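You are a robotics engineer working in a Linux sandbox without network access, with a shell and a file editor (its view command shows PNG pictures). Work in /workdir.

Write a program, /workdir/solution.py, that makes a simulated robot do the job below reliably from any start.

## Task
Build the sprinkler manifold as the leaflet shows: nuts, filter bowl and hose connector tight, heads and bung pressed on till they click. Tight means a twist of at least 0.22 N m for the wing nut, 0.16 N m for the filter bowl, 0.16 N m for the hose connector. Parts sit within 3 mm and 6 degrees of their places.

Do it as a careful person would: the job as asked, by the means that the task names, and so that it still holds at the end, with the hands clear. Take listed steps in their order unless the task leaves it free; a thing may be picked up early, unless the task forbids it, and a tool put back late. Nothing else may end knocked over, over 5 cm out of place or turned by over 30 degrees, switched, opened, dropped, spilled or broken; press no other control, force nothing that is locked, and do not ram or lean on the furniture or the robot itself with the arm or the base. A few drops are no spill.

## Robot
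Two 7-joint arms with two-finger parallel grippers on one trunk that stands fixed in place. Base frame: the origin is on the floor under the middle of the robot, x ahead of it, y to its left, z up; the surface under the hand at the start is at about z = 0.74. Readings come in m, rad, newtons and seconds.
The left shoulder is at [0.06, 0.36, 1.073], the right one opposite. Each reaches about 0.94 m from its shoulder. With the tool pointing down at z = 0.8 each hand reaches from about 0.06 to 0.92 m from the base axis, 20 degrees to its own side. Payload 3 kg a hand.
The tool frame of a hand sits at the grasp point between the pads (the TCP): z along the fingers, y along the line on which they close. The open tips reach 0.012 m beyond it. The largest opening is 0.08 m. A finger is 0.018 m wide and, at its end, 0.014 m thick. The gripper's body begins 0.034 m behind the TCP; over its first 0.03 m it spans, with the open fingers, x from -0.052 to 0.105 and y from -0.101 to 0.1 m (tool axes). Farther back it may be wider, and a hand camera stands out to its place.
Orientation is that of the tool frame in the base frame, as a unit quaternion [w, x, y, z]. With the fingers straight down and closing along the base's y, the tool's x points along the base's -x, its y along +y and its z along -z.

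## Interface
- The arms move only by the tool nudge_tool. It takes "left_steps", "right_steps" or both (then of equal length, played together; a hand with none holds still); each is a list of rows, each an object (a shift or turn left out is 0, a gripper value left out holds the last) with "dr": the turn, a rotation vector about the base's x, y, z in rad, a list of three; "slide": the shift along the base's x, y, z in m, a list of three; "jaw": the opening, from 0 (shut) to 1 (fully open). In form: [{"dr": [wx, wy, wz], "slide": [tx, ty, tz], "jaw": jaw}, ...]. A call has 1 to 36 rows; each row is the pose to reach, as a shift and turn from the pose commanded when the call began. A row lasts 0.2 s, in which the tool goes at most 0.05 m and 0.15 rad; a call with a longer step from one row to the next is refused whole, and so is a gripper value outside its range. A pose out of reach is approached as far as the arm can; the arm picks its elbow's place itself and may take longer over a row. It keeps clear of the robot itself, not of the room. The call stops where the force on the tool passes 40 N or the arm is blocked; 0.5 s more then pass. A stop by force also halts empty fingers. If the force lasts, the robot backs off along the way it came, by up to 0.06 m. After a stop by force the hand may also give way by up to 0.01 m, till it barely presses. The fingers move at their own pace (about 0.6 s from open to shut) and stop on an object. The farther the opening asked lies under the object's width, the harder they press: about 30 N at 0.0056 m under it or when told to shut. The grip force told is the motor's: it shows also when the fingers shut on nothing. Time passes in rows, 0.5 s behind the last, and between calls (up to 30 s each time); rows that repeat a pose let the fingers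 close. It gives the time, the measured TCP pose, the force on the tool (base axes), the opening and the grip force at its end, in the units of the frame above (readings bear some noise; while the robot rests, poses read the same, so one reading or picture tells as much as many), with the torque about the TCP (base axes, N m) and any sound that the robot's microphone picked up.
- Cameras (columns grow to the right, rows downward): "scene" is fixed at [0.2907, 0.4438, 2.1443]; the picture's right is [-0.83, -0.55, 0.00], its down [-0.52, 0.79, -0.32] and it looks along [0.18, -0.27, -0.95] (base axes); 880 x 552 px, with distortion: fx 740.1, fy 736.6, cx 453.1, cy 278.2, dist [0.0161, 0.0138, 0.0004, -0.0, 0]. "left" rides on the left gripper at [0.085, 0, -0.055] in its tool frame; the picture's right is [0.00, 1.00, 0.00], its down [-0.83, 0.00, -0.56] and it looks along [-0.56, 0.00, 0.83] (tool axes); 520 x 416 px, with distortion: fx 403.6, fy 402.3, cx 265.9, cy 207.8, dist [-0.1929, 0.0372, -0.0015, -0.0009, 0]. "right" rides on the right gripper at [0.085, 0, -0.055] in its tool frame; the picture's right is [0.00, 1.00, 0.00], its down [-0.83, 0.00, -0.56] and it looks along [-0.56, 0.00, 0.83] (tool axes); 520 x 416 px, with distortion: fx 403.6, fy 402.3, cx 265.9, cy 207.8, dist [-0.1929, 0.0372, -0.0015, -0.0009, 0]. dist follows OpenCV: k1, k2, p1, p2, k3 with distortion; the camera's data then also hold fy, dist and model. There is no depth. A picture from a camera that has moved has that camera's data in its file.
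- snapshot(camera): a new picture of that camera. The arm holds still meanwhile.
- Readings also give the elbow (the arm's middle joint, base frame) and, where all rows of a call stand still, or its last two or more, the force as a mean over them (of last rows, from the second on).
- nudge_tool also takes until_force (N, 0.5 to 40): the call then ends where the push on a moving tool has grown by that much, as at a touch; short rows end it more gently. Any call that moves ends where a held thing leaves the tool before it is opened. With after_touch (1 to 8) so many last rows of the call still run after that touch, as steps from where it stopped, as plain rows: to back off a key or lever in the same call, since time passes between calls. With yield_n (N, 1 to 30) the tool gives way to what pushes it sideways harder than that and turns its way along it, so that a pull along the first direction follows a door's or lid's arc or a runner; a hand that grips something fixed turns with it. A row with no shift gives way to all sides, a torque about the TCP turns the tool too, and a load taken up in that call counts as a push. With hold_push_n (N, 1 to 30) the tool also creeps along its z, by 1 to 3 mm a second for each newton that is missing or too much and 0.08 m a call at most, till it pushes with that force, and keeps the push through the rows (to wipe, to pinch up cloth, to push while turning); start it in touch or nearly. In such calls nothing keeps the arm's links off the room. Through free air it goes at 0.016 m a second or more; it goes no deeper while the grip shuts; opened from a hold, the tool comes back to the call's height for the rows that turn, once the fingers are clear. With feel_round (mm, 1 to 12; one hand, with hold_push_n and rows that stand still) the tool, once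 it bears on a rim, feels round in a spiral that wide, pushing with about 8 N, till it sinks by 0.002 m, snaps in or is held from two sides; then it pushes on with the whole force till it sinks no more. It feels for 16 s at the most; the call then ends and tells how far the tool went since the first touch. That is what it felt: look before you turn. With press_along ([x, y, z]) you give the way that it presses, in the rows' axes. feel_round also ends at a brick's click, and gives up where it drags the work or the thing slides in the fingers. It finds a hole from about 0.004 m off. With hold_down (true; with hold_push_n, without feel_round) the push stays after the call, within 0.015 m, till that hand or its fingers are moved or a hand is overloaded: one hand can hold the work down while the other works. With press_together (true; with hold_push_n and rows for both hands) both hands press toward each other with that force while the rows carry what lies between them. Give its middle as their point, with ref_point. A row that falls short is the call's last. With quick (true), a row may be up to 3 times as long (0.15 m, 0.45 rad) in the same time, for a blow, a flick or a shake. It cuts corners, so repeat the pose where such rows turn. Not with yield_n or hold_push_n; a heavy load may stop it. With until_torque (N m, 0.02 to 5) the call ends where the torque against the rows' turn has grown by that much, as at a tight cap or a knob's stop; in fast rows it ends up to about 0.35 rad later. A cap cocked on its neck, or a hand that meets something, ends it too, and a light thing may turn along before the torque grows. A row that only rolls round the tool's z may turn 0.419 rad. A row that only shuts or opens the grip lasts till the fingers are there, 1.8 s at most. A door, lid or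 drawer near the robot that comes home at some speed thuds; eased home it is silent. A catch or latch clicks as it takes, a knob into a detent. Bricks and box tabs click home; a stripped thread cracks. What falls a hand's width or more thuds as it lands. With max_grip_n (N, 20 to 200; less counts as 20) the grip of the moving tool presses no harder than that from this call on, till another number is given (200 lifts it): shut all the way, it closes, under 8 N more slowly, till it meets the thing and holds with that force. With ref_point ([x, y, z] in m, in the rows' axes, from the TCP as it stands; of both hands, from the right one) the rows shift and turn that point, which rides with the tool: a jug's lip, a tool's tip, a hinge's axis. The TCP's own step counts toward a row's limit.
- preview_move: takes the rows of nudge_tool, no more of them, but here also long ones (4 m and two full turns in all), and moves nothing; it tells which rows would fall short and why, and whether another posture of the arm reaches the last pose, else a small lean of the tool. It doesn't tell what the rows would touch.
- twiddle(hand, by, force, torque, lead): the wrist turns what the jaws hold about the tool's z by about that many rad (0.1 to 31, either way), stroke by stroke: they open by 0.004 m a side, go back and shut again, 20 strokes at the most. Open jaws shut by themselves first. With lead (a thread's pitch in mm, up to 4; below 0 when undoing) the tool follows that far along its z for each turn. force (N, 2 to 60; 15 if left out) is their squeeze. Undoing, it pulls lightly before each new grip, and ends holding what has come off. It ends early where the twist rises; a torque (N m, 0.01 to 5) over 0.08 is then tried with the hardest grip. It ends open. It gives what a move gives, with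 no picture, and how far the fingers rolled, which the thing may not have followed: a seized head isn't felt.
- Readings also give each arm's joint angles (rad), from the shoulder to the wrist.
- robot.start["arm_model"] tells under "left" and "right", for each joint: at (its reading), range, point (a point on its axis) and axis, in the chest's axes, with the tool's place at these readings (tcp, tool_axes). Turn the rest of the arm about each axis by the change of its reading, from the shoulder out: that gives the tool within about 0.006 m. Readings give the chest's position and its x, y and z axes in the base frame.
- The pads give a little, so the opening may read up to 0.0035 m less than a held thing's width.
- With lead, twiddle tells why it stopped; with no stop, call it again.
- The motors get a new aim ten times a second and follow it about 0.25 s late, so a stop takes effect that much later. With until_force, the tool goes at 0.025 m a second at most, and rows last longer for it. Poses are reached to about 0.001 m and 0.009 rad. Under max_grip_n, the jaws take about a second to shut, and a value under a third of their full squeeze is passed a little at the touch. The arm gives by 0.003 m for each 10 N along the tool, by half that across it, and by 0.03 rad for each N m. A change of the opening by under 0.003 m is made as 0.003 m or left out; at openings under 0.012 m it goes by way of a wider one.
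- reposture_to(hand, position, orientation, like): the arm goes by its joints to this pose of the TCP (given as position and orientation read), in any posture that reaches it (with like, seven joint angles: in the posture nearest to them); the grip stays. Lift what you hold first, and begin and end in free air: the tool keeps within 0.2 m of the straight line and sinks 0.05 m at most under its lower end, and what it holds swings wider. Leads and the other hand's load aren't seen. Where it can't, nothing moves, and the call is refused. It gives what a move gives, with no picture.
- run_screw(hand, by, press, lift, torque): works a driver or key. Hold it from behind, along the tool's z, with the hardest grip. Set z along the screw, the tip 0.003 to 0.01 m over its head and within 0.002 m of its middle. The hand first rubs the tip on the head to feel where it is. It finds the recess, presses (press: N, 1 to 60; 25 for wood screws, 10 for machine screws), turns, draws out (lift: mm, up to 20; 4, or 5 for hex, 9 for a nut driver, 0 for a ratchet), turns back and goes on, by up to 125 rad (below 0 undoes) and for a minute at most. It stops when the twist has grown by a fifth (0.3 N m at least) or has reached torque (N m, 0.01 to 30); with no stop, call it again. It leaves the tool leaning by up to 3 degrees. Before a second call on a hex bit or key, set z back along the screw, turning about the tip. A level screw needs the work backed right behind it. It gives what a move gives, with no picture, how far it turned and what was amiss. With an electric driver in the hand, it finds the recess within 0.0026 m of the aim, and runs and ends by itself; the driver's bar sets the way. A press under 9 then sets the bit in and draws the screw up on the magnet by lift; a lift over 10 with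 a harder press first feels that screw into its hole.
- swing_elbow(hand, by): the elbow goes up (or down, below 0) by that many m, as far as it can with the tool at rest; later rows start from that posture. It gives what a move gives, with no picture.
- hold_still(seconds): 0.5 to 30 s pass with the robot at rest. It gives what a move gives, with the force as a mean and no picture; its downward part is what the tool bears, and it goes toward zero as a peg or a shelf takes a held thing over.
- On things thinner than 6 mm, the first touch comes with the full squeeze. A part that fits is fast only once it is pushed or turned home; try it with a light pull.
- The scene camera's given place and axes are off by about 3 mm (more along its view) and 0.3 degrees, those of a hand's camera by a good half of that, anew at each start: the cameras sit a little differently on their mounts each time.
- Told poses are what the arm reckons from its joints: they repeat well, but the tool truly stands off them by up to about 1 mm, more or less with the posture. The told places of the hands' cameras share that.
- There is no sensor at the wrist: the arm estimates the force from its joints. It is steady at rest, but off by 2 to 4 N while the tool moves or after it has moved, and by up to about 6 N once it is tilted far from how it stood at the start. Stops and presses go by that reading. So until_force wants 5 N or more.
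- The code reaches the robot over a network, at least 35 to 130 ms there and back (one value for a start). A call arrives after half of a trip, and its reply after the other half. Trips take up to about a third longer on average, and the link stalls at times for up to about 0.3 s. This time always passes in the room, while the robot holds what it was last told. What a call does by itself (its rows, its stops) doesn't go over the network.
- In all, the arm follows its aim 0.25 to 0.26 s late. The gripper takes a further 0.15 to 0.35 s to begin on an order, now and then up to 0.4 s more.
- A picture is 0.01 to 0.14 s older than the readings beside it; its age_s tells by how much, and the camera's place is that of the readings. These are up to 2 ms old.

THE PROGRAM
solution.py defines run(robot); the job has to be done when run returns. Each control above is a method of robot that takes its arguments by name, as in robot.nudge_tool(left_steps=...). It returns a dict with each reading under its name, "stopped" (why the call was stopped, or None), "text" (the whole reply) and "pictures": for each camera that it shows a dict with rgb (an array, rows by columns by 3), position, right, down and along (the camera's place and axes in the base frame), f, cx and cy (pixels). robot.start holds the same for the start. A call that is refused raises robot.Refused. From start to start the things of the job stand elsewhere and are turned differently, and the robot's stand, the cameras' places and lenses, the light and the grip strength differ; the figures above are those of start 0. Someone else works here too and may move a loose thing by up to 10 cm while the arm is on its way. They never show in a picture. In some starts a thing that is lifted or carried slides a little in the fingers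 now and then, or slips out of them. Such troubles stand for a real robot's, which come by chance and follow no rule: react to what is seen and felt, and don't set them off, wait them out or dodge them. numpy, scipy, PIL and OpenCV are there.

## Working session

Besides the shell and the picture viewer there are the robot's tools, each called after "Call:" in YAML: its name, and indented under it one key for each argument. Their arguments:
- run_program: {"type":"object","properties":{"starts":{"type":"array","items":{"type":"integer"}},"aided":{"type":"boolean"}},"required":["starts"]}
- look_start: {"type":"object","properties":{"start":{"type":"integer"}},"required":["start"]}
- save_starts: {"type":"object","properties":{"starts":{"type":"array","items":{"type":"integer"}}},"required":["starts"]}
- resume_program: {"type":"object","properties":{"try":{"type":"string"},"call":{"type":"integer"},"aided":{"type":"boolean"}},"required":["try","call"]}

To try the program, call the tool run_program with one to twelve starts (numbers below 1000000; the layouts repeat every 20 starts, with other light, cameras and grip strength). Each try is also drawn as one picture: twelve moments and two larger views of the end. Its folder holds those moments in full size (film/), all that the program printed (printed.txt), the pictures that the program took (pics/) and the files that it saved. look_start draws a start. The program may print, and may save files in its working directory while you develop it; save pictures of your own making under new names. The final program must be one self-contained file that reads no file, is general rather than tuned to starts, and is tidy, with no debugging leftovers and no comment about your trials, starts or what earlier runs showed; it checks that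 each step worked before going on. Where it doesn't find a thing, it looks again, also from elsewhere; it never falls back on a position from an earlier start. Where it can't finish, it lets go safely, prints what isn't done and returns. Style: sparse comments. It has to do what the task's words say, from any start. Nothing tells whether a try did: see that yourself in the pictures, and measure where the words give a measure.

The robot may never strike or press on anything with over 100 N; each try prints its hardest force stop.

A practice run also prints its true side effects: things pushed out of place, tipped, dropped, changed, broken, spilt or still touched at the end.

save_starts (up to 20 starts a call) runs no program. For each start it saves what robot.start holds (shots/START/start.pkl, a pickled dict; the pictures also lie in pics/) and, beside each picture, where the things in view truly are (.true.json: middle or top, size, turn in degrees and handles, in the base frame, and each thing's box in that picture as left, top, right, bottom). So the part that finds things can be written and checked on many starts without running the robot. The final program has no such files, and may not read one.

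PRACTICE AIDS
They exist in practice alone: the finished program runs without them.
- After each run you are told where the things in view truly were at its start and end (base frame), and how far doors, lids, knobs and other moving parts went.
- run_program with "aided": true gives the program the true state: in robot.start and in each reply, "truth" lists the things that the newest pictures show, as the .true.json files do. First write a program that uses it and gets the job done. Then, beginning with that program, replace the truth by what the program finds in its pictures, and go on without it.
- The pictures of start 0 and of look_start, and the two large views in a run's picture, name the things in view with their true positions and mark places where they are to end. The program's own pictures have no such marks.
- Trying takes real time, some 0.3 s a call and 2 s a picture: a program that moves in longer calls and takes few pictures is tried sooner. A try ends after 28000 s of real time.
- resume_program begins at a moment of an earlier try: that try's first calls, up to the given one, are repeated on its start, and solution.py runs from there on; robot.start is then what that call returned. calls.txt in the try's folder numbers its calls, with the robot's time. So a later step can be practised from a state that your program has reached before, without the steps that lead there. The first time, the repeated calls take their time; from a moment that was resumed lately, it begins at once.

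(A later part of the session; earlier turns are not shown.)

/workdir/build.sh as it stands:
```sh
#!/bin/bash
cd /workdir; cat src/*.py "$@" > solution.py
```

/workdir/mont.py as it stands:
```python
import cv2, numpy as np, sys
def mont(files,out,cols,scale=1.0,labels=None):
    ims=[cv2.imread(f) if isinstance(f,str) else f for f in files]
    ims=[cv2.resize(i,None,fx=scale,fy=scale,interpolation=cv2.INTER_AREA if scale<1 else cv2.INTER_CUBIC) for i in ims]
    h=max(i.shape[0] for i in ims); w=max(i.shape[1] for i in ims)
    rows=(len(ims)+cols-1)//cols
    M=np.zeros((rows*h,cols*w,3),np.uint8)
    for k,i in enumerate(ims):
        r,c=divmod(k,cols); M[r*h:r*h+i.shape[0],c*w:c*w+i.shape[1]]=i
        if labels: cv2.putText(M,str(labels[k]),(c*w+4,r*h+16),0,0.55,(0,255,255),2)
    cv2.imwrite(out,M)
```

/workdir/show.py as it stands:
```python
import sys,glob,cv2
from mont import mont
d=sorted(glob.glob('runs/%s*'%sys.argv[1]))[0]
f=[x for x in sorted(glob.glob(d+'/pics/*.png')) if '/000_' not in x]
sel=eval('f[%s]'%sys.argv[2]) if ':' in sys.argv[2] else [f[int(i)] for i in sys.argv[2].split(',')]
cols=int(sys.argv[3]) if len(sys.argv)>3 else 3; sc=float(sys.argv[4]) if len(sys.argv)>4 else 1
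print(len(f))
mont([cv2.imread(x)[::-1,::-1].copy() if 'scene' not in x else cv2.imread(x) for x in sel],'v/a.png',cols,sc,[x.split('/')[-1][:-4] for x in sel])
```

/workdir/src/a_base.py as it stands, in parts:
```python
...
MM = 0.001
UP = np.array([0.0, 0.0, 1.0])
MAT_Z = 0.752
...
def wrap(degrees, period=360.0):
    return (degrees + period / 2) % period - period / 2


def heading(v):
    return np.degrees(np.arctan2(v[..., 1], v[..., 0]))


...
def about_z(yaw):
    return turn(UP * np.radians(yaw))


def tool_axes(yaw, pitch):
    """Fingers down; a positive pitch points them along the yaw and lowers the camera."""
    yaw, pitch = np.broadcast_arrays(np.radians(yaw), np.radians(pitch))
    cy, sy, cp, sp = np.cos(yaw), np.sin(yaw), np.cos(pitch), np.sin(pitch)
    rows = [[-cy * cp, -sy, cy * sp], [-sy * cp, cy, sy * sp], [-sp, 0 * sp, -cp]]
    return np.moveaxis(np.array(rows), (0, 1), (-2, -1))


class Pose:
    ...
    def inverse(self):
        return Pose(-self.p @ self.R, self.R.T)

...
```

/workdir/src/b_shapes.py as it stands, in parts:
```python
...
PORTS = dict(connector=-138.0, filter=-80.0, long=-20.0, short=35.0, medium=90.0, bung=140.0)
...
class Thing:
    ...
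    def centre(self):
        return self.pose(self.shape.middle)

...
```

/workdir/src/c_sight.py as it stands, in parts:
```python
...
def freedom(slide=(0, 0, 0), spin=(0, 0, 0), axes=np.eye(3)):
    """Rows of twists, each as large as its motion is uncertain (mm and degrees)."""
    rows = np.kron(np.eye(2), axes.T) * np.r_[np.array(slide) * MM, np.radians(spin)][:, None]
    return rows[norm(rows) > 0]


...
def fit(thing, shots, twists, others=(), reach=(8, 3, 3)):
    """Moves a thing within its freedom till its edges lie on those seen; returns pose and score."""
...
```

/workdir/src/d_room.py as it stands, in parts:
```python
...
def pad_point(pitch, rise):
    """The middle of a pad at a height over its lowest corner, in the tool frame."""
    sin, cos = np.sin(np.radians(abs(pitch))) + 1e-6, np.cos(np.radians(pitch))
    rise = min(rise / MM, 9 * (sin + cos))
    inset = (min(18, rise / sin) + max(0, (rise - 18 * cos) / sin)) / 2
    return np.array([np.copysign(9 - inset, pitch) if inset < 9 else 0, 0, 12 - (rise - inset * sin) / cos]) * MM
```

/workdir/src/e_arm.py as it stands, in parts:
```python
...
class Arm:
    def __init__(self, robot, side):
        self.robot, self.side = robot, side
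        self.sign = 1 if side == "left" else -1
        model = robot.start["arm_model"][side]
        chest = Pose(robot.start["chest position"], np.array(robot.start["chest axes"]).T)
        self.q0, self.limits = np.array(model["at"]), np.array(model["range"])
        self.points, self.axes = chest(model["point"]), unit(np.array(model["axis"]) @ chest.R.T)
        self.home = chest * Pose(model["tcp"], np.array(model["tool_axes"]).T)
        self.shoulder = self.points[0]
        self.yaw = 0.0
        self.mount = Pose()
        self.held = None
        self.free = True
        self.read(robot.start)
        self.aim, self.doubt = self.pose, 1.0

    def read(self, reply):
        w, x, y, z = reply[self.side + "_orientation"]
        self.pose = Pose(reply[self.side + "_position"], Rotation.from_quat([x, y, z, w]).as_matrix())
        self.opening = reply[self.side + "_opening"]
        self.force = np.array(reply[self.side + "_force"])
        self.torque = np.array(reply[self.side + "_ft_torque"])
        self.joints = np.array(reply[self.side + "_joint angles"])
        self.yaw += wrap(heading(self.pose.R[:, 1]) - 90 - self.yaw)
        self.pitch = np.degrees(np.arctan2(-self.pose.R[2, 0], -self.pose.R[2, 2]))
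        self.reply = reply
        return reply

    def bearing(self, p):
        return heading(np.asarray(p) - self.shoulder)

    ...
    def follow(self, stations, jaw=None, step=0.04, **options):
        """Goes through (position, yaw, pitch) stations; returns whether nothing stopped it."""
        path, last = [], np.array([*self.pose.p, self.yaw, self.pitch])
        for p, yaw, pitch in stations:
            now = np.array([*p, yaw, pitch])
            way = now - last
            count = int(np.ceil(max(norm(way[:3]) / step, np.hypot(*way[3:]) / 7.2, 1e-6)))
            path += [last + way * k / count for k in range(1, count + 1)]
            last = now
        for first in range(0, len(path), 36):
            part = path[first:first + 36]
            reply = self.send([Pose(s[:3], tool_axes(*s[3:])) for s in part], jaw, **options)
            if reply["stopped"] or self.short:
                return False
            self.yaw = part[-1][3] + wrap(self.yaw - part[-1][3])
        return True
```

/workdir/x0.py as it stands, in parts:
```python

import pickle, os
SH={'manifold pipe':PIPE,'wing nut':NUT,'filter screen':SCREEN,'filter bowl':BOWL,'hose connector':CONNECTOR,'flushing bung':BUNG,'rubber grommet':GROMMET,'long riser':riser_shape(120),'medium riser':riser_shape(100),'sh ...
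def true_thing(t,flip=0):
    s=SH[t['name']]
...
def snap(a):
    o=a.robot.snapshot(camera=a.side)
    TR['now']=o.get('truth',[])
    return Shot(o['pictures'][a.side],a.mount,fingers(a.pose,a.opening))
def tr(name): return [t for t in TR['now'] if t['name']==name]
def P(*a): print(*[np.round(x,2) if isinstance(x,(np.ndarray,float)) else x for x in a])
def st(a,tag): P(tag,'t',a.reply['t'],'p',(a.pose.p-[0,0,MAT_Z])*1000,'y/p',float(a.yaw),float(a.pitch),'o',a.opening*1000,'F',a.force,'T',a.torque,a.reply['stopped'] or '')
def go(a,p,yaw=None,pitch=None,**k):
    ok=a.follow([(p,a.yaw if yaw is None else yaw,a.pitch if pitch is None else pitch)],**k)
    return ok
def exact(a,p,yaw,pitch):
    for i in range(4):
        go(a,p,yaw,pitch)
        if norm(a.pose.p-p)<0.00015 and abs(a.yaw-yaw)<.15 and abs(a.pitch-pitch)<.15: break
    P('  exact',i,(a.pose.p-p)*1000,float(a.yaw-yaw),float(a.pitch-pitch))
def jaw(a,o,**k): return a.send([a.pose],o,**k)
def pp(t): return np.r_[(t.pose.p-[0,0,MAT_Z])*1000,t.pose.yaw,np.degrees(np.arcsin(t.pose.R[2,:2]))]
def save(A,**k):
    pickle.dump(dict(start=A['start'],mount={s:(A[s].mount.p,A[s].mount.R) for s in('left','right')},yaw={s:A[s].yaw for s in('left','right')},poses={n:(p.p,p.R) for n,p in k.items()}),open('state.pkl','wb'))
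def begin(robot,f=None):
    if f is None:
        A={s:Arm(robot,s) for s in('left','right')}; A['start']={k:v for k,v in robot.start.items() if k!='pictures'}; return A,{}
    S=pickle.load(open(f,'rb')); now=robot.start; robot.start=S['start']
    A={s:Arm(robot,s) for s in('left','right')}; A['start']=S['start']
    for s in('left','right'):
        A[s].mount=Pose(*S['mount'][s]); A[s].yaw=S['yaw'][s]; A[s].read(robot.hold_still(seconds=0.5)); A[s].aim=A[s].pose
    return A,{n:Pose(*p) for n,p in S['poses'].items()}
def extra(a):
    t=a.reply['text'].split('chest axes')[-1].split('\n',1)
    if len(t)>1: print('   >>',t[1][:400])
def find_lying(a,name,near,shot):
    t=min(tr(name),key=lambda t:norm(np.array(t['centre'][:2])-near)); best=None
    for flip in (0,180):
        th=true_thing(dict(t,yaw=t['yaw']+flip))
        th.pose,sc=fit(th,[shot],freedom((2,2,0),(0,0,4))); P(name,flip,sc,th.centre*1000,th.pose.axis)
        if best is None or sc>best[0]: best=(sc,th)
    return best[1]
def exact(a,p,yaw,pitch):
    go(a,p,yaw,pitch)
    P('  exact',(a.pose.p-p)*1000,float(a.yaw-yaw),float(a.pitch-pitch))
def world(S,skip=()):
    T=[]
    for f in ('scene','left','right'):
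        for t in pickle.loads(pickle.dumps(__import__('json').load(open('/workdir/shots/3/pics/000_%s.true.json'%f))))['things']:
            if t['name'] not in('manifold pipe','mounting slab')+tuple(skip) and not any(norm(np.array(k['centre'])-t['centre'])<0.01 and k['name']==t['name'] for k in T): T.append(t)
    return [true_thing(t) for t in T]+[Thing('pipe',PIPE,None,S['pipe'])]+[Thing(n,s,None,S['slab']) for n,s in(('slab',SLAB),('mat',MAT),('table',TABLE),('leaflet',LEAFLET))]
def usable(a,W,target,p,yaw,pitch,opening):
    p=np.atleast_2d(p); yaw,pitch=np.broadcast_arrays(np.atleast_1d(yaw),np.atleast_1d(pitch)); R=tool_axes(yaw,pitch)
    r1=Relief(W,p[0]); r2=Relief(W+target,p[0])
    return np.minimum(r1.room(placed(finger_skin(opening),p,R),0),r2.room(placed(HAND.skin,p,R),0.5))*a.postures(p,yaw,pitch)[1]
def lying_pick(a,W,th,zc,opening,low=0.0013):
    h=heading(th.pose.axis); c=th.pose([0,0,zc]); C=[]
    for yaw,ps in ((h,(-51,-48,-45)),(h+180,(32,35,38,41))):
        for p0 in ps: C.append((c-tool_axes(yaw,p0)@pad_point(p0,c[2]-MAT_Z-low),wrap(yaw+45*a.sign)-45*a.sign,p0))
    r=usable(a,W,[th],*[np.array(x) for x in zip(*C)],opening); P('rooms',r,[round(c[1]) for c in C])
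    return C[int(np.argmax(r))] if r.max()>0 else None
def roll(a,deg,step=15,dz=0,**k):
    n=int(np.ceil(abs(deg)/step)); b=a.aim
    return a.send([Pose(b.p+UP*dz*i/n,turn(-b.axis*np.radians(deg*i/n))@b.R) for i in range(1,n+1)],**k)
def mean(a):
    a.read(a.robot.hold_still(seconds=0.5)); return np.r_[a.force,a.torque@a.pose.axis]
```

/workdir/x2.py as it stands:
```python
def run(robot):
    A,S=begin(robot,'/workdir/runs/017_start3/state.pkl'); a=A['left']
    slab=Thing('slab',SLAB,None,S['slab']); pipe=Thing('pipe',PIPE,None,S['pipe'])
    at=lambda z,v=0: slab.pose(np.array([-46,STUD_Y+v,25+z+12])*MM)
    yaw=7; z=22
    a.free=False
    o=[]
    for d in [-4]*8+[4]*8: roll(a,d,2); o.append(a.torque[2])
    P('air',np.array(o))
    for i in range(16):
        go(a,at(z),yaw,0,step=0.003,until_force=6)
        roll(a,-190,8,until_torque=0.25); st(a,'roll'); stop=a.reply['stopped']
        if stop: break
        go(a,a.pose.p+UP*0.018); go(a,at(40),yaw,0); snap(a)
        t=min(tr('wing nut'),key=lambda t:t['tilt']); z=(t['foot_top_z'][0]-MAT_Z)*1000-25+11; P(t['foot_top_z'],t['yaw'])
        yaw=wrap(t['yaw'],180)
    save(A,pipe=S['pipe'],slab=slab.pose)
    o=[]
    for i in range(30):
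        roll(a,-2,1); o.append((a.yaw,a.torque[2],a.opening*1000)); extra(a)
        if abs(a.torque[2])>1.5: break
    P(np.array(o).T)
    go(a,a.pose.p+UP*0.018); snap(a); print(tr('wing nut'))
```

```bash
cd /workdir && python3 - <<'E'
s=open('src/e_arm.py').read()
s=s.replace('''        self.yaw += wrap(heading(self.pose.R[:, 1]) - 90 - self.yaw)
''','''        rough = self.bearing(self.pose([0, 0, -0.2])) + np.degrees(self.joints[6]) * np.sign(self.axes[6, 2])
        self.yaw = rough + wrap(heading(self.pose.R[:, 1]) - 90 - rough)
''')
s=s.replace("            self.yaw = part[-1][3] + wrap(self.yaw - part[-1][3])\n","").replace("        self.yaw = 0.0\n","")
open('src/e_arm.py','w').write(s)
s=open('x0.py').read()
s=s.replace("import pickle, os\n","import pickle, os\nnp.set_printoptions(suppress=True,linewidth=250)\n")
open('x0.py','w').write(s)
s=open('x2.py').read()
a=s.index("    o=[]\n    for d in"); b=s.index("    for i in range(16)")
s=s[:a]+'''    for d in (-10,10):
        roll(a,d,2); P('air',np.array([mean(a)[3] for i in range(8)]))
    a.read(robot.hold_still(seconds=3)); print([k for k in a.reply if 'left' in k])
'''+s[b:]
open('x2.py','w').write(s)
E
./build.sh x0.py x2.py
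```

```text
(no output)
```

Call:
resume_program:
  try: "017_start3"
  call: 105
  aided: true

```text
start 3: the program ran to its end; ended at 351 s after 105 calls; force stops 0; side effects: herb line nut1 is still touched; picture: runs/019_start3/film.png
truly, at the start (base frame, m): manifold pipe middle [0.5, 0.001, 0.775], turned -95.0 degrees; rubber grommet middle [0.45, -0.403, 0.763], turned -4.0 degrees; long riser middle [0.655, -0.308, 0.818], turned -95.0 degrees; rubber grommet middle [0.427, -0.283, 0.763], turned -141.0 degrees; short riser middle [0.609, -0.33, 0.792], turned -18.0 degrees; rubber grommet middle [0.519, -0.45, 0.763], turned -9.0 degrees; medium riser middle [0.661, -0.249, 0.808], turned -95.0 degrees; filter screen middle [0.604, 0.317, 0.779], turned 92.0 degrees; wing nut middle [0.568, 0.244, 0.759], turned -169.0 degrees; wing nut middle [0.484, 0.299, 0.759], turned 69.0 degrees; red sprinkler head middle [0.595, -0.376, 0.765], turned 173.0 degrees; green sprinkler head middle [0.423, -0.357, 0.765], turned -102.0 degrees; blue sprinkler head middle [0.701, -0.443, 0.765], turned -123.0 degrees; filter bowl middle [0.698, 0.404, 0.773], turned -138.0 degrees; hose connector middle [0.527, 0.364, 0.768], turned 47.0 degrees; flushing bung middle [0.538, 0.202, 0.765], turned -119.0 degrees
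truly, at the end (base frame, m): manifold pipe middle [0.634, -0.009, 0.805], turned -95.0 degrees; rubber grommet middle [0.45, -0.403, 0.763], turned -4.0 degrees; long riser middle [0.655, -0.308, 0.818], turned -95.0 degrees; rubber grommet middle [0.427, -0.283, 0.763], turned -141.0 degrees; short riser middle [0.609, -0.33, 0.792], turned -18.0 degrees; rubber grommet middle [0.519, -0.45, 0.763], turned -9.0 degrees; medium riser middle [0.661, -0.249, 0.808], turned -95.0 degrees; filter screen middle [0.604, 0.317, 0.779], turned 92.0 degrees; wing nut middle [0.568, 0.244, 0.759], turned -169.0 degrees; wing nut middle [0.614, 0.039, 0.8], turned 25.0 degrees; red sprinkler head middle [0.595, -0.376, 0.765], turned 173.0 degrees; green sprinkler head middle [0.423, -0.357, 0.765], turned -102.0 degrees; blue sprinkler head middle [0.701, -0.443, 0.765], turned -123.0 degrees; filter bowl middle [0.698, 0.404, 0.773], turned -138.0 degrees; hose connector middle [0.527, 0.364, 0.768], turned 47.0 degrees; flushing bung middle [0.538, 0.202, 0.765], turned -119.0 degrees
ue', 'left_opening', 'left_gripper_force', 'left_joint angles', 'left_elbow']
roll t 162.0 p [614.4  37.1  58.6] y/p -182.98 0.23 o 8.2 F [0.3 0.2 0.8] T [ 0.07 -0.16  0.08] 
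[0.788, 0.807] 10.0
roll t 177.0 p [614.5  37.3  58.7] y/p -180.0 0.23 o 8.2 F [-1.6  0.1  0.1] T [-0.03 -0.3   0.02] 
[0.787, 0.806] -167.0
roll t 193.0 p [614.5  37.1  57.8] y/p -177.14 0.46 o 7.9 F [-2.7 -1.7  0.8] T [ 0.  -0.3  0.1] 
[0.787, 0.806] 15.0
roll t 209.3 p [614.2  36.9  57.8] y/p -175.3 0.21 o 7.9 F [ 0.4 -0.1  1.3] T [ 0.01 -0.06  0.  ] 
[0.786, 0.805] -163.0
roll t 223.8 p [614.3  37.   56.8] y/p -173.12 0.23 o 7.9 F [-1.1  2.2 -0.3] T [-0.22  0.07  0.11] 
[0.786, 0.805] 20.0
roll t 238.7 p [614.2  36.8  56.9] y/p -170.13 0.23 o 8.2 F [-1.4 -0.8  1.1] T [ 0.   -0.2   0.04] 
[0.785, 0.804] -158.0
roll t 254.3 p [614.5  37.1  55.7] y/p -168.07 0.34 o 8.2 F [-0.4 -0.4  1.2] T [-0.08 -0.13  0.04] 
[0.785, 0.804] 24.0
roll t 269.1 p [614.2  36.9  55.9] y/p -166.33 0.33 o 8.2 F [ 0.2 -0.1 -0.4] T [ 0.12 -0.07  0.11] 
[0.784, 0.803] -154.0
roll t 283.6 p [614.5  37.3  54.8] y/p -164.26 0.2 o 8.2 F [-0.5  1.4  0.3] T [-0.11 -0.18  0.15] 
[0.784, 0.803] 24.0
roll t 298.5 p [614.4  37.2  54.6] y/p -166.11 0.34 o 7.9 F [-2.1 -0.8  0.2] T [-0.17 -0.11  0.05] 
[0.783, 0.802] -154.0
roll t 314.2 p [614.9  37.8  53.7] y/p -121.59 0.4 o 7.0 F [-0.1  2.1  0.7] T [-0.11 -0.26  0.2 ] stopped in row 20 (left hand): the torque grew by the amount asked; the commanded pose is now the measured one
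[[-123.79 -125.59 -127.79 -130.2  -131.99 -134.36 -135.84 -137.29 -140.02 -141.83 -144.11 -144.98 -147.95 -149.4  -150.68 -152.46 -154.59 -156.57 -158.44 -160.42 -162.39 -164.37 -166.45 -168.41 -170.36 -172.09 -175.41 -177.02 -179.31 -181.15]
 [   0.3     0.32    0.      0.     -0.04   -0.09    0.25    0.04    0.      0.03    0.03    0.64    0.      0.33    0.87    0.87    0.94    0.96    0.88    0.97    0.97    1.      0.97    1.1     1.18    1.1     0.42    0.54    0.54    0.53]
 [   7.4     7.9     8.9     8.9     8.9     8.9     7.9     6.7     9.1     9.1     9.1     5.8     8.2     7.7     7.2     7.      6.7     6.7     6.7     6.7     7.      7.2     7.7     7.7     8.2     8.4     9.4     9.8    10.6    11.  ]]
[{'name': 'wing nut', 'centre': [0.568, 0.244, 0.759], 'size': [0.034, 0.015, 0.019], 'yaw': -169.0, 'tilt': 90, 'foot_top_z': [0.752, 0.767]}, {'name': 'wing nut', 'centre': [0.614, 0.039, 0.8], 'size': [0.034, 0.015, 0.019], 'yaw': 25.0, 'tilt': 5, 'foot_top_z': [0.789, 0.811]}]
```

View /workdir/v/a.png

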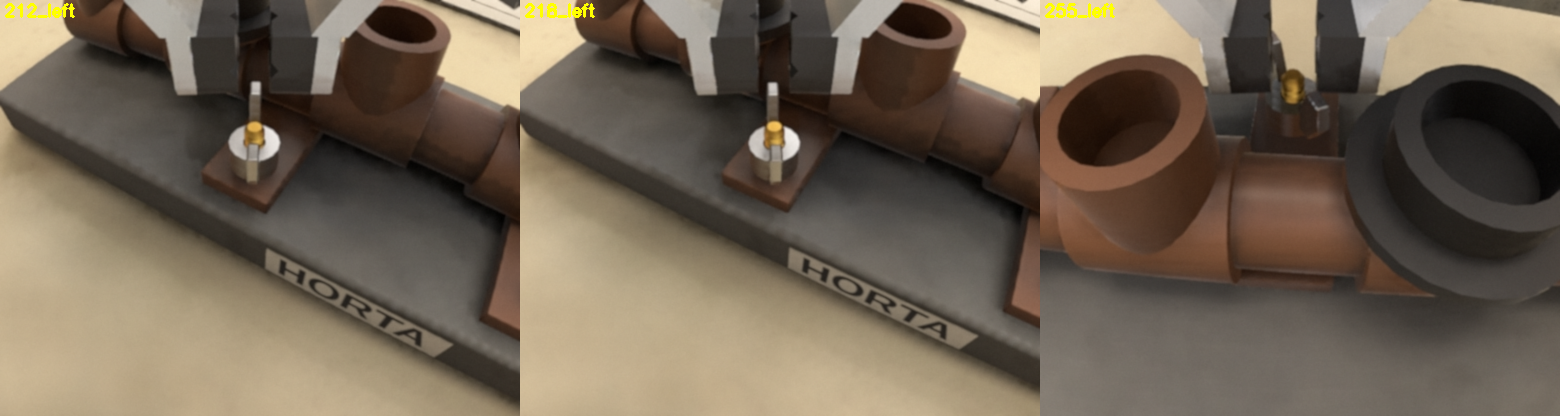

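```bash
cd /workdir
python3 - <<'E'
s=open('x0.py').read()
a=s.index("def extra(a):"); b=s.index("def find_lying")
s=s[:a]+'''def extra(a):
    t=[l for l in a.reply['text'].split('\\n') if not l.startswith(('t:','left_','right_','chest','left joints','right joints','stopped in row'))]
    if t: print('   >>',' | '.join(t)[:400])
'''+s[b:]
s=s.replace("a.reply['stopped'] or '')","(a.reply['stopped'] or '')[11:70]); extra(a)")
open('x0.py','w').write(s)
E
cat > x2.py <<'E'
def run(robot):
    A,S=begin(robot,'/workdir/runs/019_start3/state.pkl'); a=A['left']
    a.free=False
    roll(a,8,2); st(a,'back')
    jaw(a,0,max_grip_n=200); st(a,'shut'); P(a.reply['left_gripper_force'])
    for i in range(30):
        roll(a,-4,2); P(float(a.yaw),float(a.torque[2]),a.opening*1000,a.reply['left_gripper_force']); extra(a)
        if a.reply['stopped']: break
    jaw(a,0.012);go(a,a.pose.p+UP*0.018); snap(a); print(tr('wing nut'))
E
./build.sh x0.py x2.py
```

```text
(no output)
```

Call:
resume_program:
  try: "019_start3"
  call: 178
  aided: true

```text
start 3: the program ran to its end; ended at 352 s after 37 calls; force stops 0; side effects: none; picture: runs/020_start3/film.png
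truly, at the start (base frame, m): manifold pipe middle [0.5, 0.001, 0.775], turned -95.0 degrees; rubber grommet middle [0.45, -0.403, 0.763], turned -4.0 degrees; long riser middle [0.655, -0.308, 0.818], turned -95.0 degrees; rubber grommet middle [0.427, -0.283, 0.763], turned -141.0 degrees; short riser middle [0.609, -0.33, 0.792], turned -18.0 degrees; rubber grommet middle [0.519, -0.45, 0.763], turned -9.0 degrees; medium riser middle [0.661, -0.249, 0.808], turned -95.0 degrees; filter screen middle [0.604, 0.317, 0.779], turned 92.0 degrees; wing nut middle [0.568, 0.244, 0.759], turned -169.0 degrees; wing nut middle [0.484, 0.299, 0.759], turned 69.0 degrees; red sprinkler head middle [0.595, -0.376, 0.765], turned 173.0 degrees; green sprinkler head middle [0.423, -0.357, 0.765], turned -102.0 degrees; blue sprinkler head middle [0.701, -0.443, 0.765], turned -123.0 degrees; filter bowl middle [0.698, 0.404, 0.773], turned -138.0 degrees; hose connector middle [0.527, 0.364, 0.768], turned 47.0 degrees; flushing bung middle [0.538, 0.202, 0.765], turned -119.0 degrees
truly, at the end (base frame, m): manifold pipe middle [0.634, -0.01, 0.8], turned -96.0 degrees; rubber grommet middle [0.45, -0.403, 0.763], turned -4.0 degrees; long riser middle [0.655, -0.308, 0.818], turned -95.0 degrees; rubber grommet middle [0.427, -0.283, 0.763], turned -141.0 degrees; short riser middle [0.609, -0.33, 0.792], turned -18.0 degrees; rubber grommet middle [0.519, -0.45, 0.763], turned -9.0 degrees; medium riser middle [0.661, -0.249, 0.808], turned -95.0 degrees; filter screen middle [0.604, 0.317, 0.779], turned 92.0 degrees; wing nut middle [0.568, 0.244, 0.759], turned -169.0 degrees; wing nut middle [0.614, 0.038, 0.792], turned -19.0 degrees; red sprinkler head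 middle [0.595, -0.376, 0.765], turned 173.0 degrees; green sprinkler head middle [0.423, -0.357, 0.765], turned -102.0 degrees; blue sprinkler head middle [0.701, -0.443, 0.765], turned -123.0 degrees; filter bowl middle [0.698, 0.404, 0.773], turned -138.0 degrees; hose connector middle [0.527, 0.364, 0.768], turned 47.0 degrees; flushing bung middle [0.538, 0.202, 0.765], turned -119.0 degrees
back t 317.8 p [615.3  38.   53.9] y/p -114.34 0.2 o 5.5 F [-0.2  2.5  1.1] T [-0.12 -0.07  0.08] 
shut t 319.1 p [615.3  37.9  53.9] y/p -114.75 0.26 o 5.3 F [-0.9  1.4  1. ] T [ 0.   -0.16  0.07] 
45.2
-118.15 0.55 5.3 45.1
-122.0 0.54 5.5 45.4
-126.26 0.5 5.5 45.6
-129.95 0.61 5.5 44.6
-133.84 0.58 5.5 44.9
-137.91 0.58 5.5 44.8
-141.72 0.55 5.5 45.0
-145.7 0.64 5.5 45.6
-149.26 0.72 5.8 44.4
-153.65 0.87 6.0 45.3
-157.16 0.97 6.0 45.0
-161.24 0.82 6.7 45.2
-165.18 0.92 7.4 45.2
-168.98 0.98 7.9 44.5
-173.12 0.94 8.6 44.6
-177.14 1.15 9.1 45.0
-180.8 1.16 9.6 45.1
-184.7 1.09 10.1 44.9
-188.72 1.2 10.8 44.6
-192.52 1.38 11.3 45.2
-196.68 1.26 11.8 44.7
-200.62 1.48 12.2 45.1
-204.37 1.33 12.7 45.1
-208.24 1.42 13.2 44.2
-212.16 1.4 13.4 45.2
-216.22 1.46 13.9 45.1
-220.13 1.46 14.4 45.2
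-223.9 1.47 14.9 45.1
-228.05 1.41 15.1 44.8
-232.46 1.2 14.4 44.1
[{'name': 'wing nut', 'centre': [0.568, 0.244, 0.759], 'size': [0.034, 0.015, 0.019], 'yaw': -169.0, 'tilt': 90, 'foot_top_z': [0.752, 0.767]}, {'name': 'wing nut', 'centre': [0.614, 0.038, 0.792], 'size': [0.034, 0.015, 0.019], 'yaw': -19.0, 'tilt': 0, 'foot_top_z': [0.783, 0.802]}]
```

```bash
cd /workdir && tail -1 runs/020_start3/calls.txt
cat >> x0.py <<'E'
def best_yaw(a,W,target,c,pad,opening,pitch=0,prefer=0):
    Y=np.arange(-105,106,15.)-20*a.sign; p=c-tool_axes(Y,pitch)@pad
    r=usable(a,W,target,p,Y,pitch,opening); i=np.argmax(r-np.abs(Y-prefer)/60-100*(r==0)); P('  room',r[i],Y[i]); return p[i],Y[i]
def over(a,p,yaw,pitch,h=0.16,**k):
    z=max(MAT_Z+h,p[2]); ok=a.follow([([*a.pose.p[:2],max(z,a.pose.p[2])],a.yaw,a.pitch),([*p[:2],z],yaw,pitch),(p,yaw,pitch)],**k)
    if not ok: st(a,'OVERFAIL'); raise SystemExit
def pick(a,W,th,zc,rise,w,h=0.16,grip=200):
    W2=[x for x in W if x is not th]; pad=pad_point(0,rise); a.free=True
    g,yaw=best_yaw(a,W2,[th],th.pose([0,0,zc]),pad,w+0.010)
    over(a,g+UP*0.05,yaw,0,h,jaw=w+0.010)
    th.pose,sc=fit(th,[snap(a)],freedom((2,2,0)),W2); P(th.name,sc,pp(th))
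    g=th.pose([0,0,zc])-tool_axes(yaw,0)@pad
    go(a,g,step=0.012); jaw(a,0,max_grip_n=grip); P('  opening',a.opening*1000)
    th.pose,sc=fit(th,[snap(a)],freedom((1.5,1.5,0)),W2); rel=a.pose.inverse()*th.pose; P('  rel',sc,rel.p*1000)
    return rel
def put(a,W,th,rel,port,z,w,h=0.16,forces=(5,12,20,30)):
    W2=[x for x in W if x is not th]; pipe=[x for x in W if x.name=='pipe'][0]
    at=lambda z: pipe.pose(np.array([PORTS[port],0,z])*MM)
    g,yaw=best_yaw(a,W2,[],at(z-16),rel.p,w+0.006)
    over(a,g+UP*0.045,yaw,0,h); s=snap(a)
    pipe.pose,sc=fit(pipe,[s],freedom((1,1,0),(0,0,.2)),[x for x in W2 if x is not pipe]+[th.at(a.pose*rel)]); P('  pipe',sc,pp(pipe))
    g=at(z+4)-tool_axes(yaw,0)@rel.p; exact(a,g,yaw,0); a.free=False
    for f in forces:
        go(a,a.aim.p-UP*0.035,step=0.001,until_force=f); P('  F',f,'z',pipe.pose.inverse()((a.pose*rel).p)*1000,a.force); extra(a)
    snap(a); th.pose=a.pose*rel
def leave(a,w): jaw(a,w+0.006); go(a,a.pose.p+UP*0.05); a.free=True; snap(a)
def W_(W,n,k=0): return [x for x in W if x.name==n][k]
E
cat > x2.py <<'E'
def run(robot):
    A,S=begin(robot,'/workdir/runs/019_start3/state.pkl'); a=A['left']; b=A['right']
    W=world(S); W=[w for w in W if not(w.name=='wing nut' and w.centre[0]<0.5)]; pipe=W_(W,'pipe')
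    go(a,a.pose.p+UP*0.08); go(a,a.pose.p,0,0); pipe.pose,sc=fit(pipe,[snap(a)],freedom((2,2,1),(0,0,1))); P(pp(pipe))
    th=W_(W,'filter screen'); rel=pick(a,W,th,0.046,0.009,0.024,grip=20); put(a,W,th,rel,'filter',46,0.024,forces=(5,12,20)); leave(a,0.024); print(tr('filter screen'))
    th=W_(W,'flushing bung'); rel=pick(a,W,th,0.020,0.005,0.029); put(a,W,th,rel,'bung',46,0.029); leave(a,0.029); print(tr('flushing bung'))
    over(a,np.array([0.5,0.45,1.1]),0,0)
    th=W_(W,'rubber grommet',0); rel=pick(b,W,th,0.019,0.0045,0.029,grip=20); put(b,W,th,rel,'medium',46,0.029); leave(b,0.029); print([t['foot_top_z'] for t in tr('rubber grommet')])
    th=W_(W,'medium riser'); rel=pick(b,W,th,0.075,0.009,0.0135); put(b,W,th,rel,'medium',56,0.0135,h=0.23); leave(b,0.0135); print(tr('medium riser'))
    top=(th.pose.p[2]-pipe.pose.p[2])*1000+100
    th=W_(W,'blue sprinkler head'); rel=pick(b,W,th,0.018,0.0045,0.026,h=0.23); put(b,W,th,rel,'medium',top,0.026,h=0.23); leave(b,0.026); print(tr('blue sprinkler head'))
    over(b,np.array([0.5,-0.45,1.1]),0,0,0.25)
    save(A,pipe=pipe.pose,slab=S['slab'])
E
./build.sh x0.py x2.py
```

```text
215 352.1 s snapshot
```

Call:
resume_program:
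  try: "020_start3"
  call: 215
  aided: true

```text
start 3: the program ran to its end; ended at 511 s after 86 calls; force stops 0; side effects: none; picture: runs/021_start3/film.png
truly, at the start (base frame, m): manifold pipe middle [0.5, 0.001, 0.775], turned -95.0 degrees; rubber grommet middle [0.45, -0.403, 0.763], turned -4.0 degrees; long riser middle [0.655, -0.308, 0.818], turned -95.0 degrees; rubber grommet middle [0.427, -0.283, 0.763], turned -141.0 degrees; short riser middle [0.609, -0.33, 0.792], turned -18.0 degrees; rubber grommet middle [0.519, -0.45, 0.763], turned -9.0 degrees; medium riser middle [0.661, -0.249, 0.808], turned -95.0 degrees; filter screen middle [0.604, 0.317, 0.779], turned 92.0 degrees; wing nut middle [0.568, 0.244, 0.759], turned -169.0 degrees; wing nut middle [0.484, 0.299, 0.759], turned 69.0 degrees; red sprinkler head middle [0.595, -0.376, 0.765], turned 173.0 degrees; green sprinkler head middle [0.423, -0.357, 0.765], turned -102.0 degrees; blue sprinkler head middle [0.701, -0.443, 0.765], turned -123.0 degrees; filter bowl middle [0.698, 0.404, 0.773], turned -138.0 degrees; hose connector middle [0.527, 0.364, 0.768], turned 47.0 degrees; flushing bung middle [0.538, 0.202, 0.765], turned -119.0 degrees
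truly, at the end (base frame, m): manifold pipe middle [0.634, -0.01, 0.8], turned -96.0 degrees; rubber grommet middle [0.638, -0.1, 0.821], turned 51.0 degrees; long riser middle [0.655, -0.308, 0.818], turned -95.0 degrees; rubber grommet middle [0.427, -0.283, 0.763], turned -141.0 degrees; short riser middle [0.609, -0.33, 0.792], turned -18.0 degrees; rubber grommet middle [0.519, -0.45, 0.763], turned -9.0 degrees; medium riser middle [0.638, -0.099, 0.864], turned -131.0 degrees; filter screen middle [0.654, 0.069, 0.84], turned 92.0 degrees; wing nut middle [0.568, 0.244, 0.759], turned -169.0 degrees; wing nut middle [0.614, 0.038, 0.792], turned -19.0 degrees; red sprinkler head middle [0.595, -0.376, 0.765], turned 173.0 degrees; green sprinkler head middle [0.423, -0.357, 0.765], turned -102.0 degrees; blue sprinkler head middle [0.638, -0.099, 0.918], turned -125.0 degrees; filter bowl middle [0.698, 0.404, 0.773], turned -138.0 degrees; hose connector middle [0.527, 0.364, 0.768], turned 47.0 degrees; flushing bung middle [0.632, -0.149, 0.822], turned -118.0 degrees
 0.37  35.87] [-0.3  1.9  0.7]
  F 12 z [-80.14   0.81  35.78] [0.  1.8 0.5]
  F 20 z [-80.32   0.69  35.68] [-0.6  1.1  1.4]
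[{'name': 'filter screen', 'centre': [0.654, 0.069, 0.84], 'size': [0.024, 0.024, 0.054], 'yaw': 92.0, 'tilt': 0, 'foot_top_z': [0.813, 0.867]}]
  room 8.0 -5.0
flushing bung 0.66 [ 539.03  202.2     0.   -119.      0.      0.  ]
  opening 27.4
  rel 0.54 [-0.98  0.28 27.09]
  room 2.0 -5.0
  pipe 0.67 [645.72  -9.65  24.89 -95.62  -0.11  -0.83]
  exact [ 0.27 -0.07 -0.41] -0.04 -0.23
  F 5 z [140.23   0.27  33.69] [0.8 1.  0.4]
  F 12 z [140.3    0.58  33.69] [0.6 1.2 0.3]
  F 20 z [140.34   0.79  33.6 ] [0.8 1.  1.4]
  F 30 z [140.44   0.92  32.4 ] [0.4 0.9 2.7]
   >> heard: snap
[{'name': 'flushing bung', 'centre': [0.632, -0.15, 0.822], 'size': [0.029, 0.029, 0.026], 'yaw': -118.0, 'tilt': 0, 'foot_top_z': [0.809, 0.835]}]
  room 8.0 -10.0
rubber grommet 0.85 [ 450.36 -402.37   -0.5    -4.      0.      0.  ]
  opening 17.8
  rel 0.29 [-0.35  1.78 27.2 ]
  room 1.0 35.0
  pipe 0.69 [645.11  -9.71  24.89 -95.41  -0.11  -0.83]
  exact [-0.28 -0.87  0.69] 0.17 -0.03
  F 5 z [90.77 -0.18 45.18] [0.2 1.6 1.6]
  F 12 z [90.    0.67 40.3 ] [ 0.2 -0.4  1.3]
  F 20 z [90.1   1.87 31.21] [1.6 1.  0.9]
  F 30 z [90.24  1.54 31.21] [2.4 1.2 0.2]
[[0.811, 0.834], [0.752, 0.775], [0.752, 0.775]]
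  room 8.0 35.0
medium riser 0.72 [ 660.2  -248.42    6.    -95.      0.      0.  ]
  opening 13.7
  rel 0.7 [-1.45 -0.66 77.59]
  room 8.0 5.0
  pipe 0.69 [645.24  -9.92  24.89 -95.44  -0.11  -0.83]
  exact [-1.15 -0.33  0.3 ] 0.04 0.01
  F 5 z [90.94 -0.51 55.49] [-1.   0.  -0.6]
  F 12 z [90.28  0.26 52.21] [ 0.   0.5 -0.9]
  F 20 z [89.8  0.5 37.1] [-0.1 -0.3  1.2]
  F 30 z [89.61  1.09 37.02] [1.1 1.4 1.6]
[{'name': 'medium riser', 'centre': [0.638, -0.099, 0.864], 'size': [0.024, 0.024, 0.1], 'yaw': -130.0, 'tilt': 0, 'foot_top_z': [0.814, 0.914]}]
  room 8.0 5.0
blue sprinkler head 0.73 [ 700.23 -442.33    0.   -123.      0.      0.  ]
  opening 24.2
  rel 0.65 [-1.47 -0.05 25.29]
  room 8.0 5.0
  pipe 0.68 [644.97  -9.62  24.89 -95.45  -0.11  -0.83]
  exact [-0.45 -0.05 -0.62] -0.19 -0.23
  F 5 z [ 89.79  -0.61 136.29] [0.2 1.7 1.3]
  F 12 z [ 89.78  -0.45 132.3 ] [0.2 1.2 0.7]
  F 20 z [ 89.79   0.56 128.12] [-1.4  2.5  0.8]
   >> heard: snap
  F 30 z [ 89.13   2.71 128.35] [-2.3  0.2  4.2]
[{'name': 'blue sprinkler head', 'centre': [0.638, -0.099, 0.918], 'size': [0.026, 0.026, 0.026], 'yaw': -125.0, 'tilt': 0, 'foot_top_z': [0.905, 0.931]}]
```

```bash
cd /workdir && head -c 600 runs/021_start3/printed.txt; tail -1 runs/021_start3/calls.txt; ./py show.py 021 3,4,5,6,9,10,11,12,13,14,15,16,18,20,21,22,23,24,25,26 5 0.75
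```

```text
[645.63 -10.13  24.89 -95.63  -0.11  -0.83]
  room 8.0 -5.0
filter screen 0.78 [603.93 316.99   0.    92.     0.     0.  ]
  opening 23.0
  rel 0.63 [-0.37  0.42 48.4 ]
  room 8.0 -5.0
  pipe 0.66 [645.71 -10.07  24.89 -95.64  -0.11  -0.83]
  exact [-0.08  0.41 -0.33] -0.16 0.01
  F 5 z [-80.5    0.37  35.87] [-0.3  1.9  0.7]
  F 12 z [-80.14   0.81  35.78] [0.  1.8 0.5]
  F 20 z [-80.32   0.69  35.68] [-0.6  1.1  1.4]
[{'name': 'filter screen', 'centre': [0.654, 0.069, 0.84], 'size': [0.024, 0.024, 0.054], 'yaw': 92.0, 'tilt': 0, 'foot_top_z': [0.813, 0.867]}]
  room 8.0 -5.0
flushing bung 0.301 510.7 s nudge_tool
27
```

View /workdir/v/a.png

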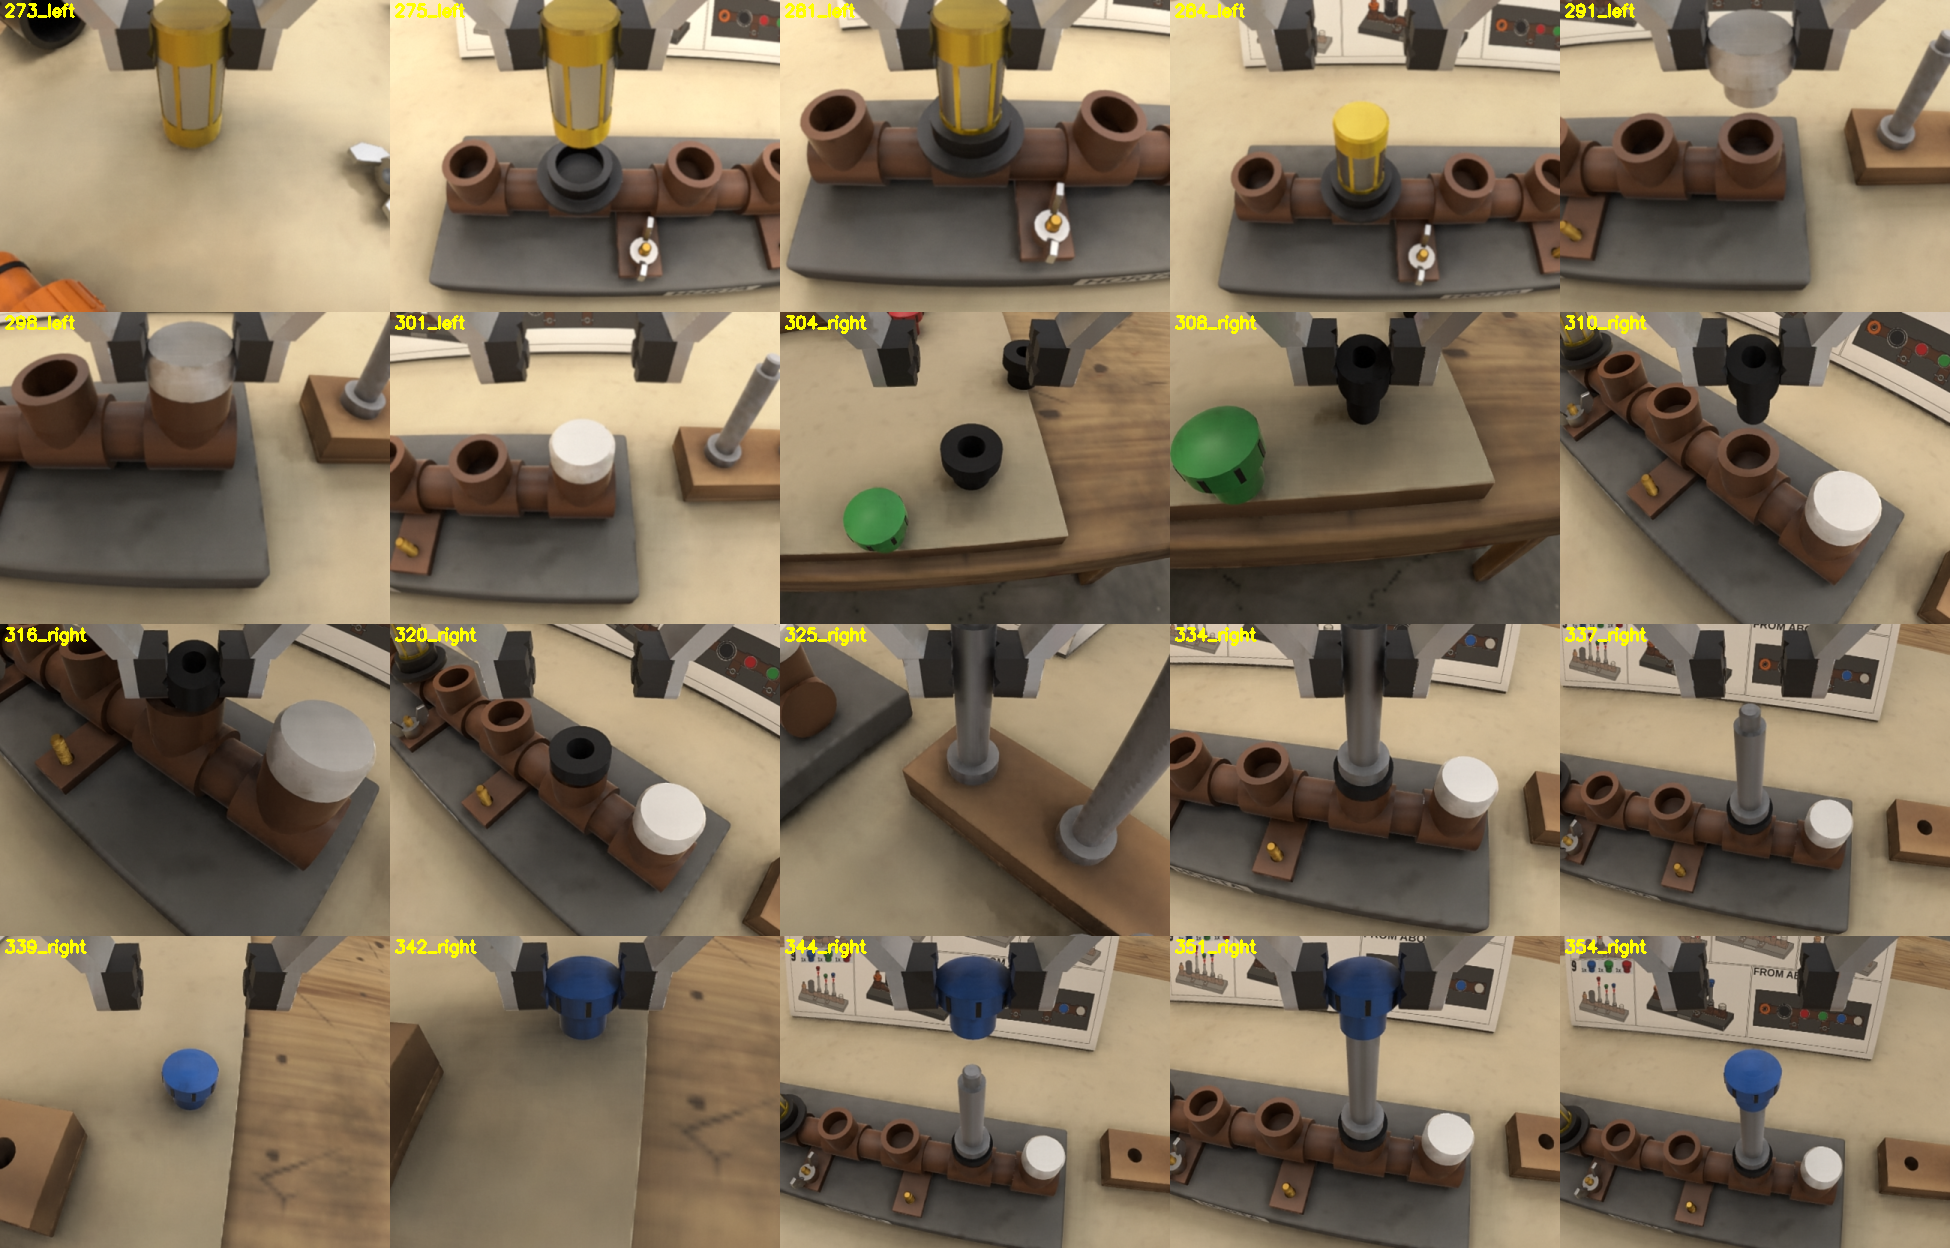

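```bash
cd /workdir
cat >> x0.py <<'E'
def stand(a,W,name,zc,w,spot):
    th0=W_(W,name); W2=[x for x in W if x is not th0]; a.free=True
    over(a,np.array([*th0.centre[:2],0.85]),0,0,jaw=w+0.012)
    th=find_lying(a,name,th0.centre[:2],snap(a)); c=lying_pick(a,W2,th,zc,w+0.012)
    g,yaw,p0=c; p1=p0-90*np.sign(p0)
    over(a,g+UP*0.04,yaw,p0); go(a,g,step=0.01); jaw(a,0,max_grip_n=200); st(a,'grip'); rel=a.pose.inverse()*th.pose
    y1=0 if p1>0 else -170
    g=spot-tool_axes(y1,p1)@rel.p; P(usable(a,W2,[],g,y1,p1,w+0.012))
    over(a,g+UP*0.01,y1,p1); snap(a); go(a,g-UP*0.004,step=0.002,until_force=5); P((a.pose*rel).p*1000)
    jaw(a,w+0.012); go(a,a.pose.p+UP*0.07); th0.pose=Pose(spot); return th0
def screw_test(a,th,rel,pipe,w,grip):
    y0=a.yaw; z=lambda: pipe.pose.inverse()((a.pose*rel).p)[2]*1000
    for i in range(30):
        roll(a,-(120 if i else 60),8,until_torque=0.25,hold_push_n=4); P(' stroke',float(a.yaw),z(),float(a.torque[2]),a.force[2]); extra(a)
        if a.reply['stopped']: break
        jaw(a,w+0.008); roll(a,120,22); jaw(a,0,max_grip_n=grip)
    snap(a); print(tr(th.name)[0]['foot_top_z'],tr(th.name)[0]['yaw'])
E
cat > x2.py <<'E'
def run(robot):
    A,S=begin(robot,'/workdir/runs/021_start3/state.pkl'); a=A['left']; b=A['right']
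    W=world(S,('filter screen','flushing bung')); W=[w for w in W if not(w.name=='wing nut' and w.centre[0]<0.5)]; pipe=W_(W,'pipe')
    pipe.pose=Pose([0.6457,-0.0099,0.777],about_z(-95.6))
    th=stand(a,W,'filter bowl',0.045,0.042,S['slab']([-0.07,-0.15,0]))
    rel=pick(a,W,th,0.052,0.009,0.042,h=0.2); put(a,W,th,rel,'filter',90,0.042,h=0.2,forces=(5,5,8))
    screw_test(a,th,rel,pipe,0.042,200)
    save(A,pipe=pipe.pose,slab=S['slab'])
    o=[]
    for i in range(25):
        roll(a,-4,2); o.append((a.yaw,a.torque[2])); extra(a)
    P(np.array(o).T); jaw(a,0.052); snap(a); print(tr(th.name)[0]['foot_top_z'],tr(th.name)[0]['yaw'])
E
./build.sh x0.py x2.py
```

```text
(no output)
```

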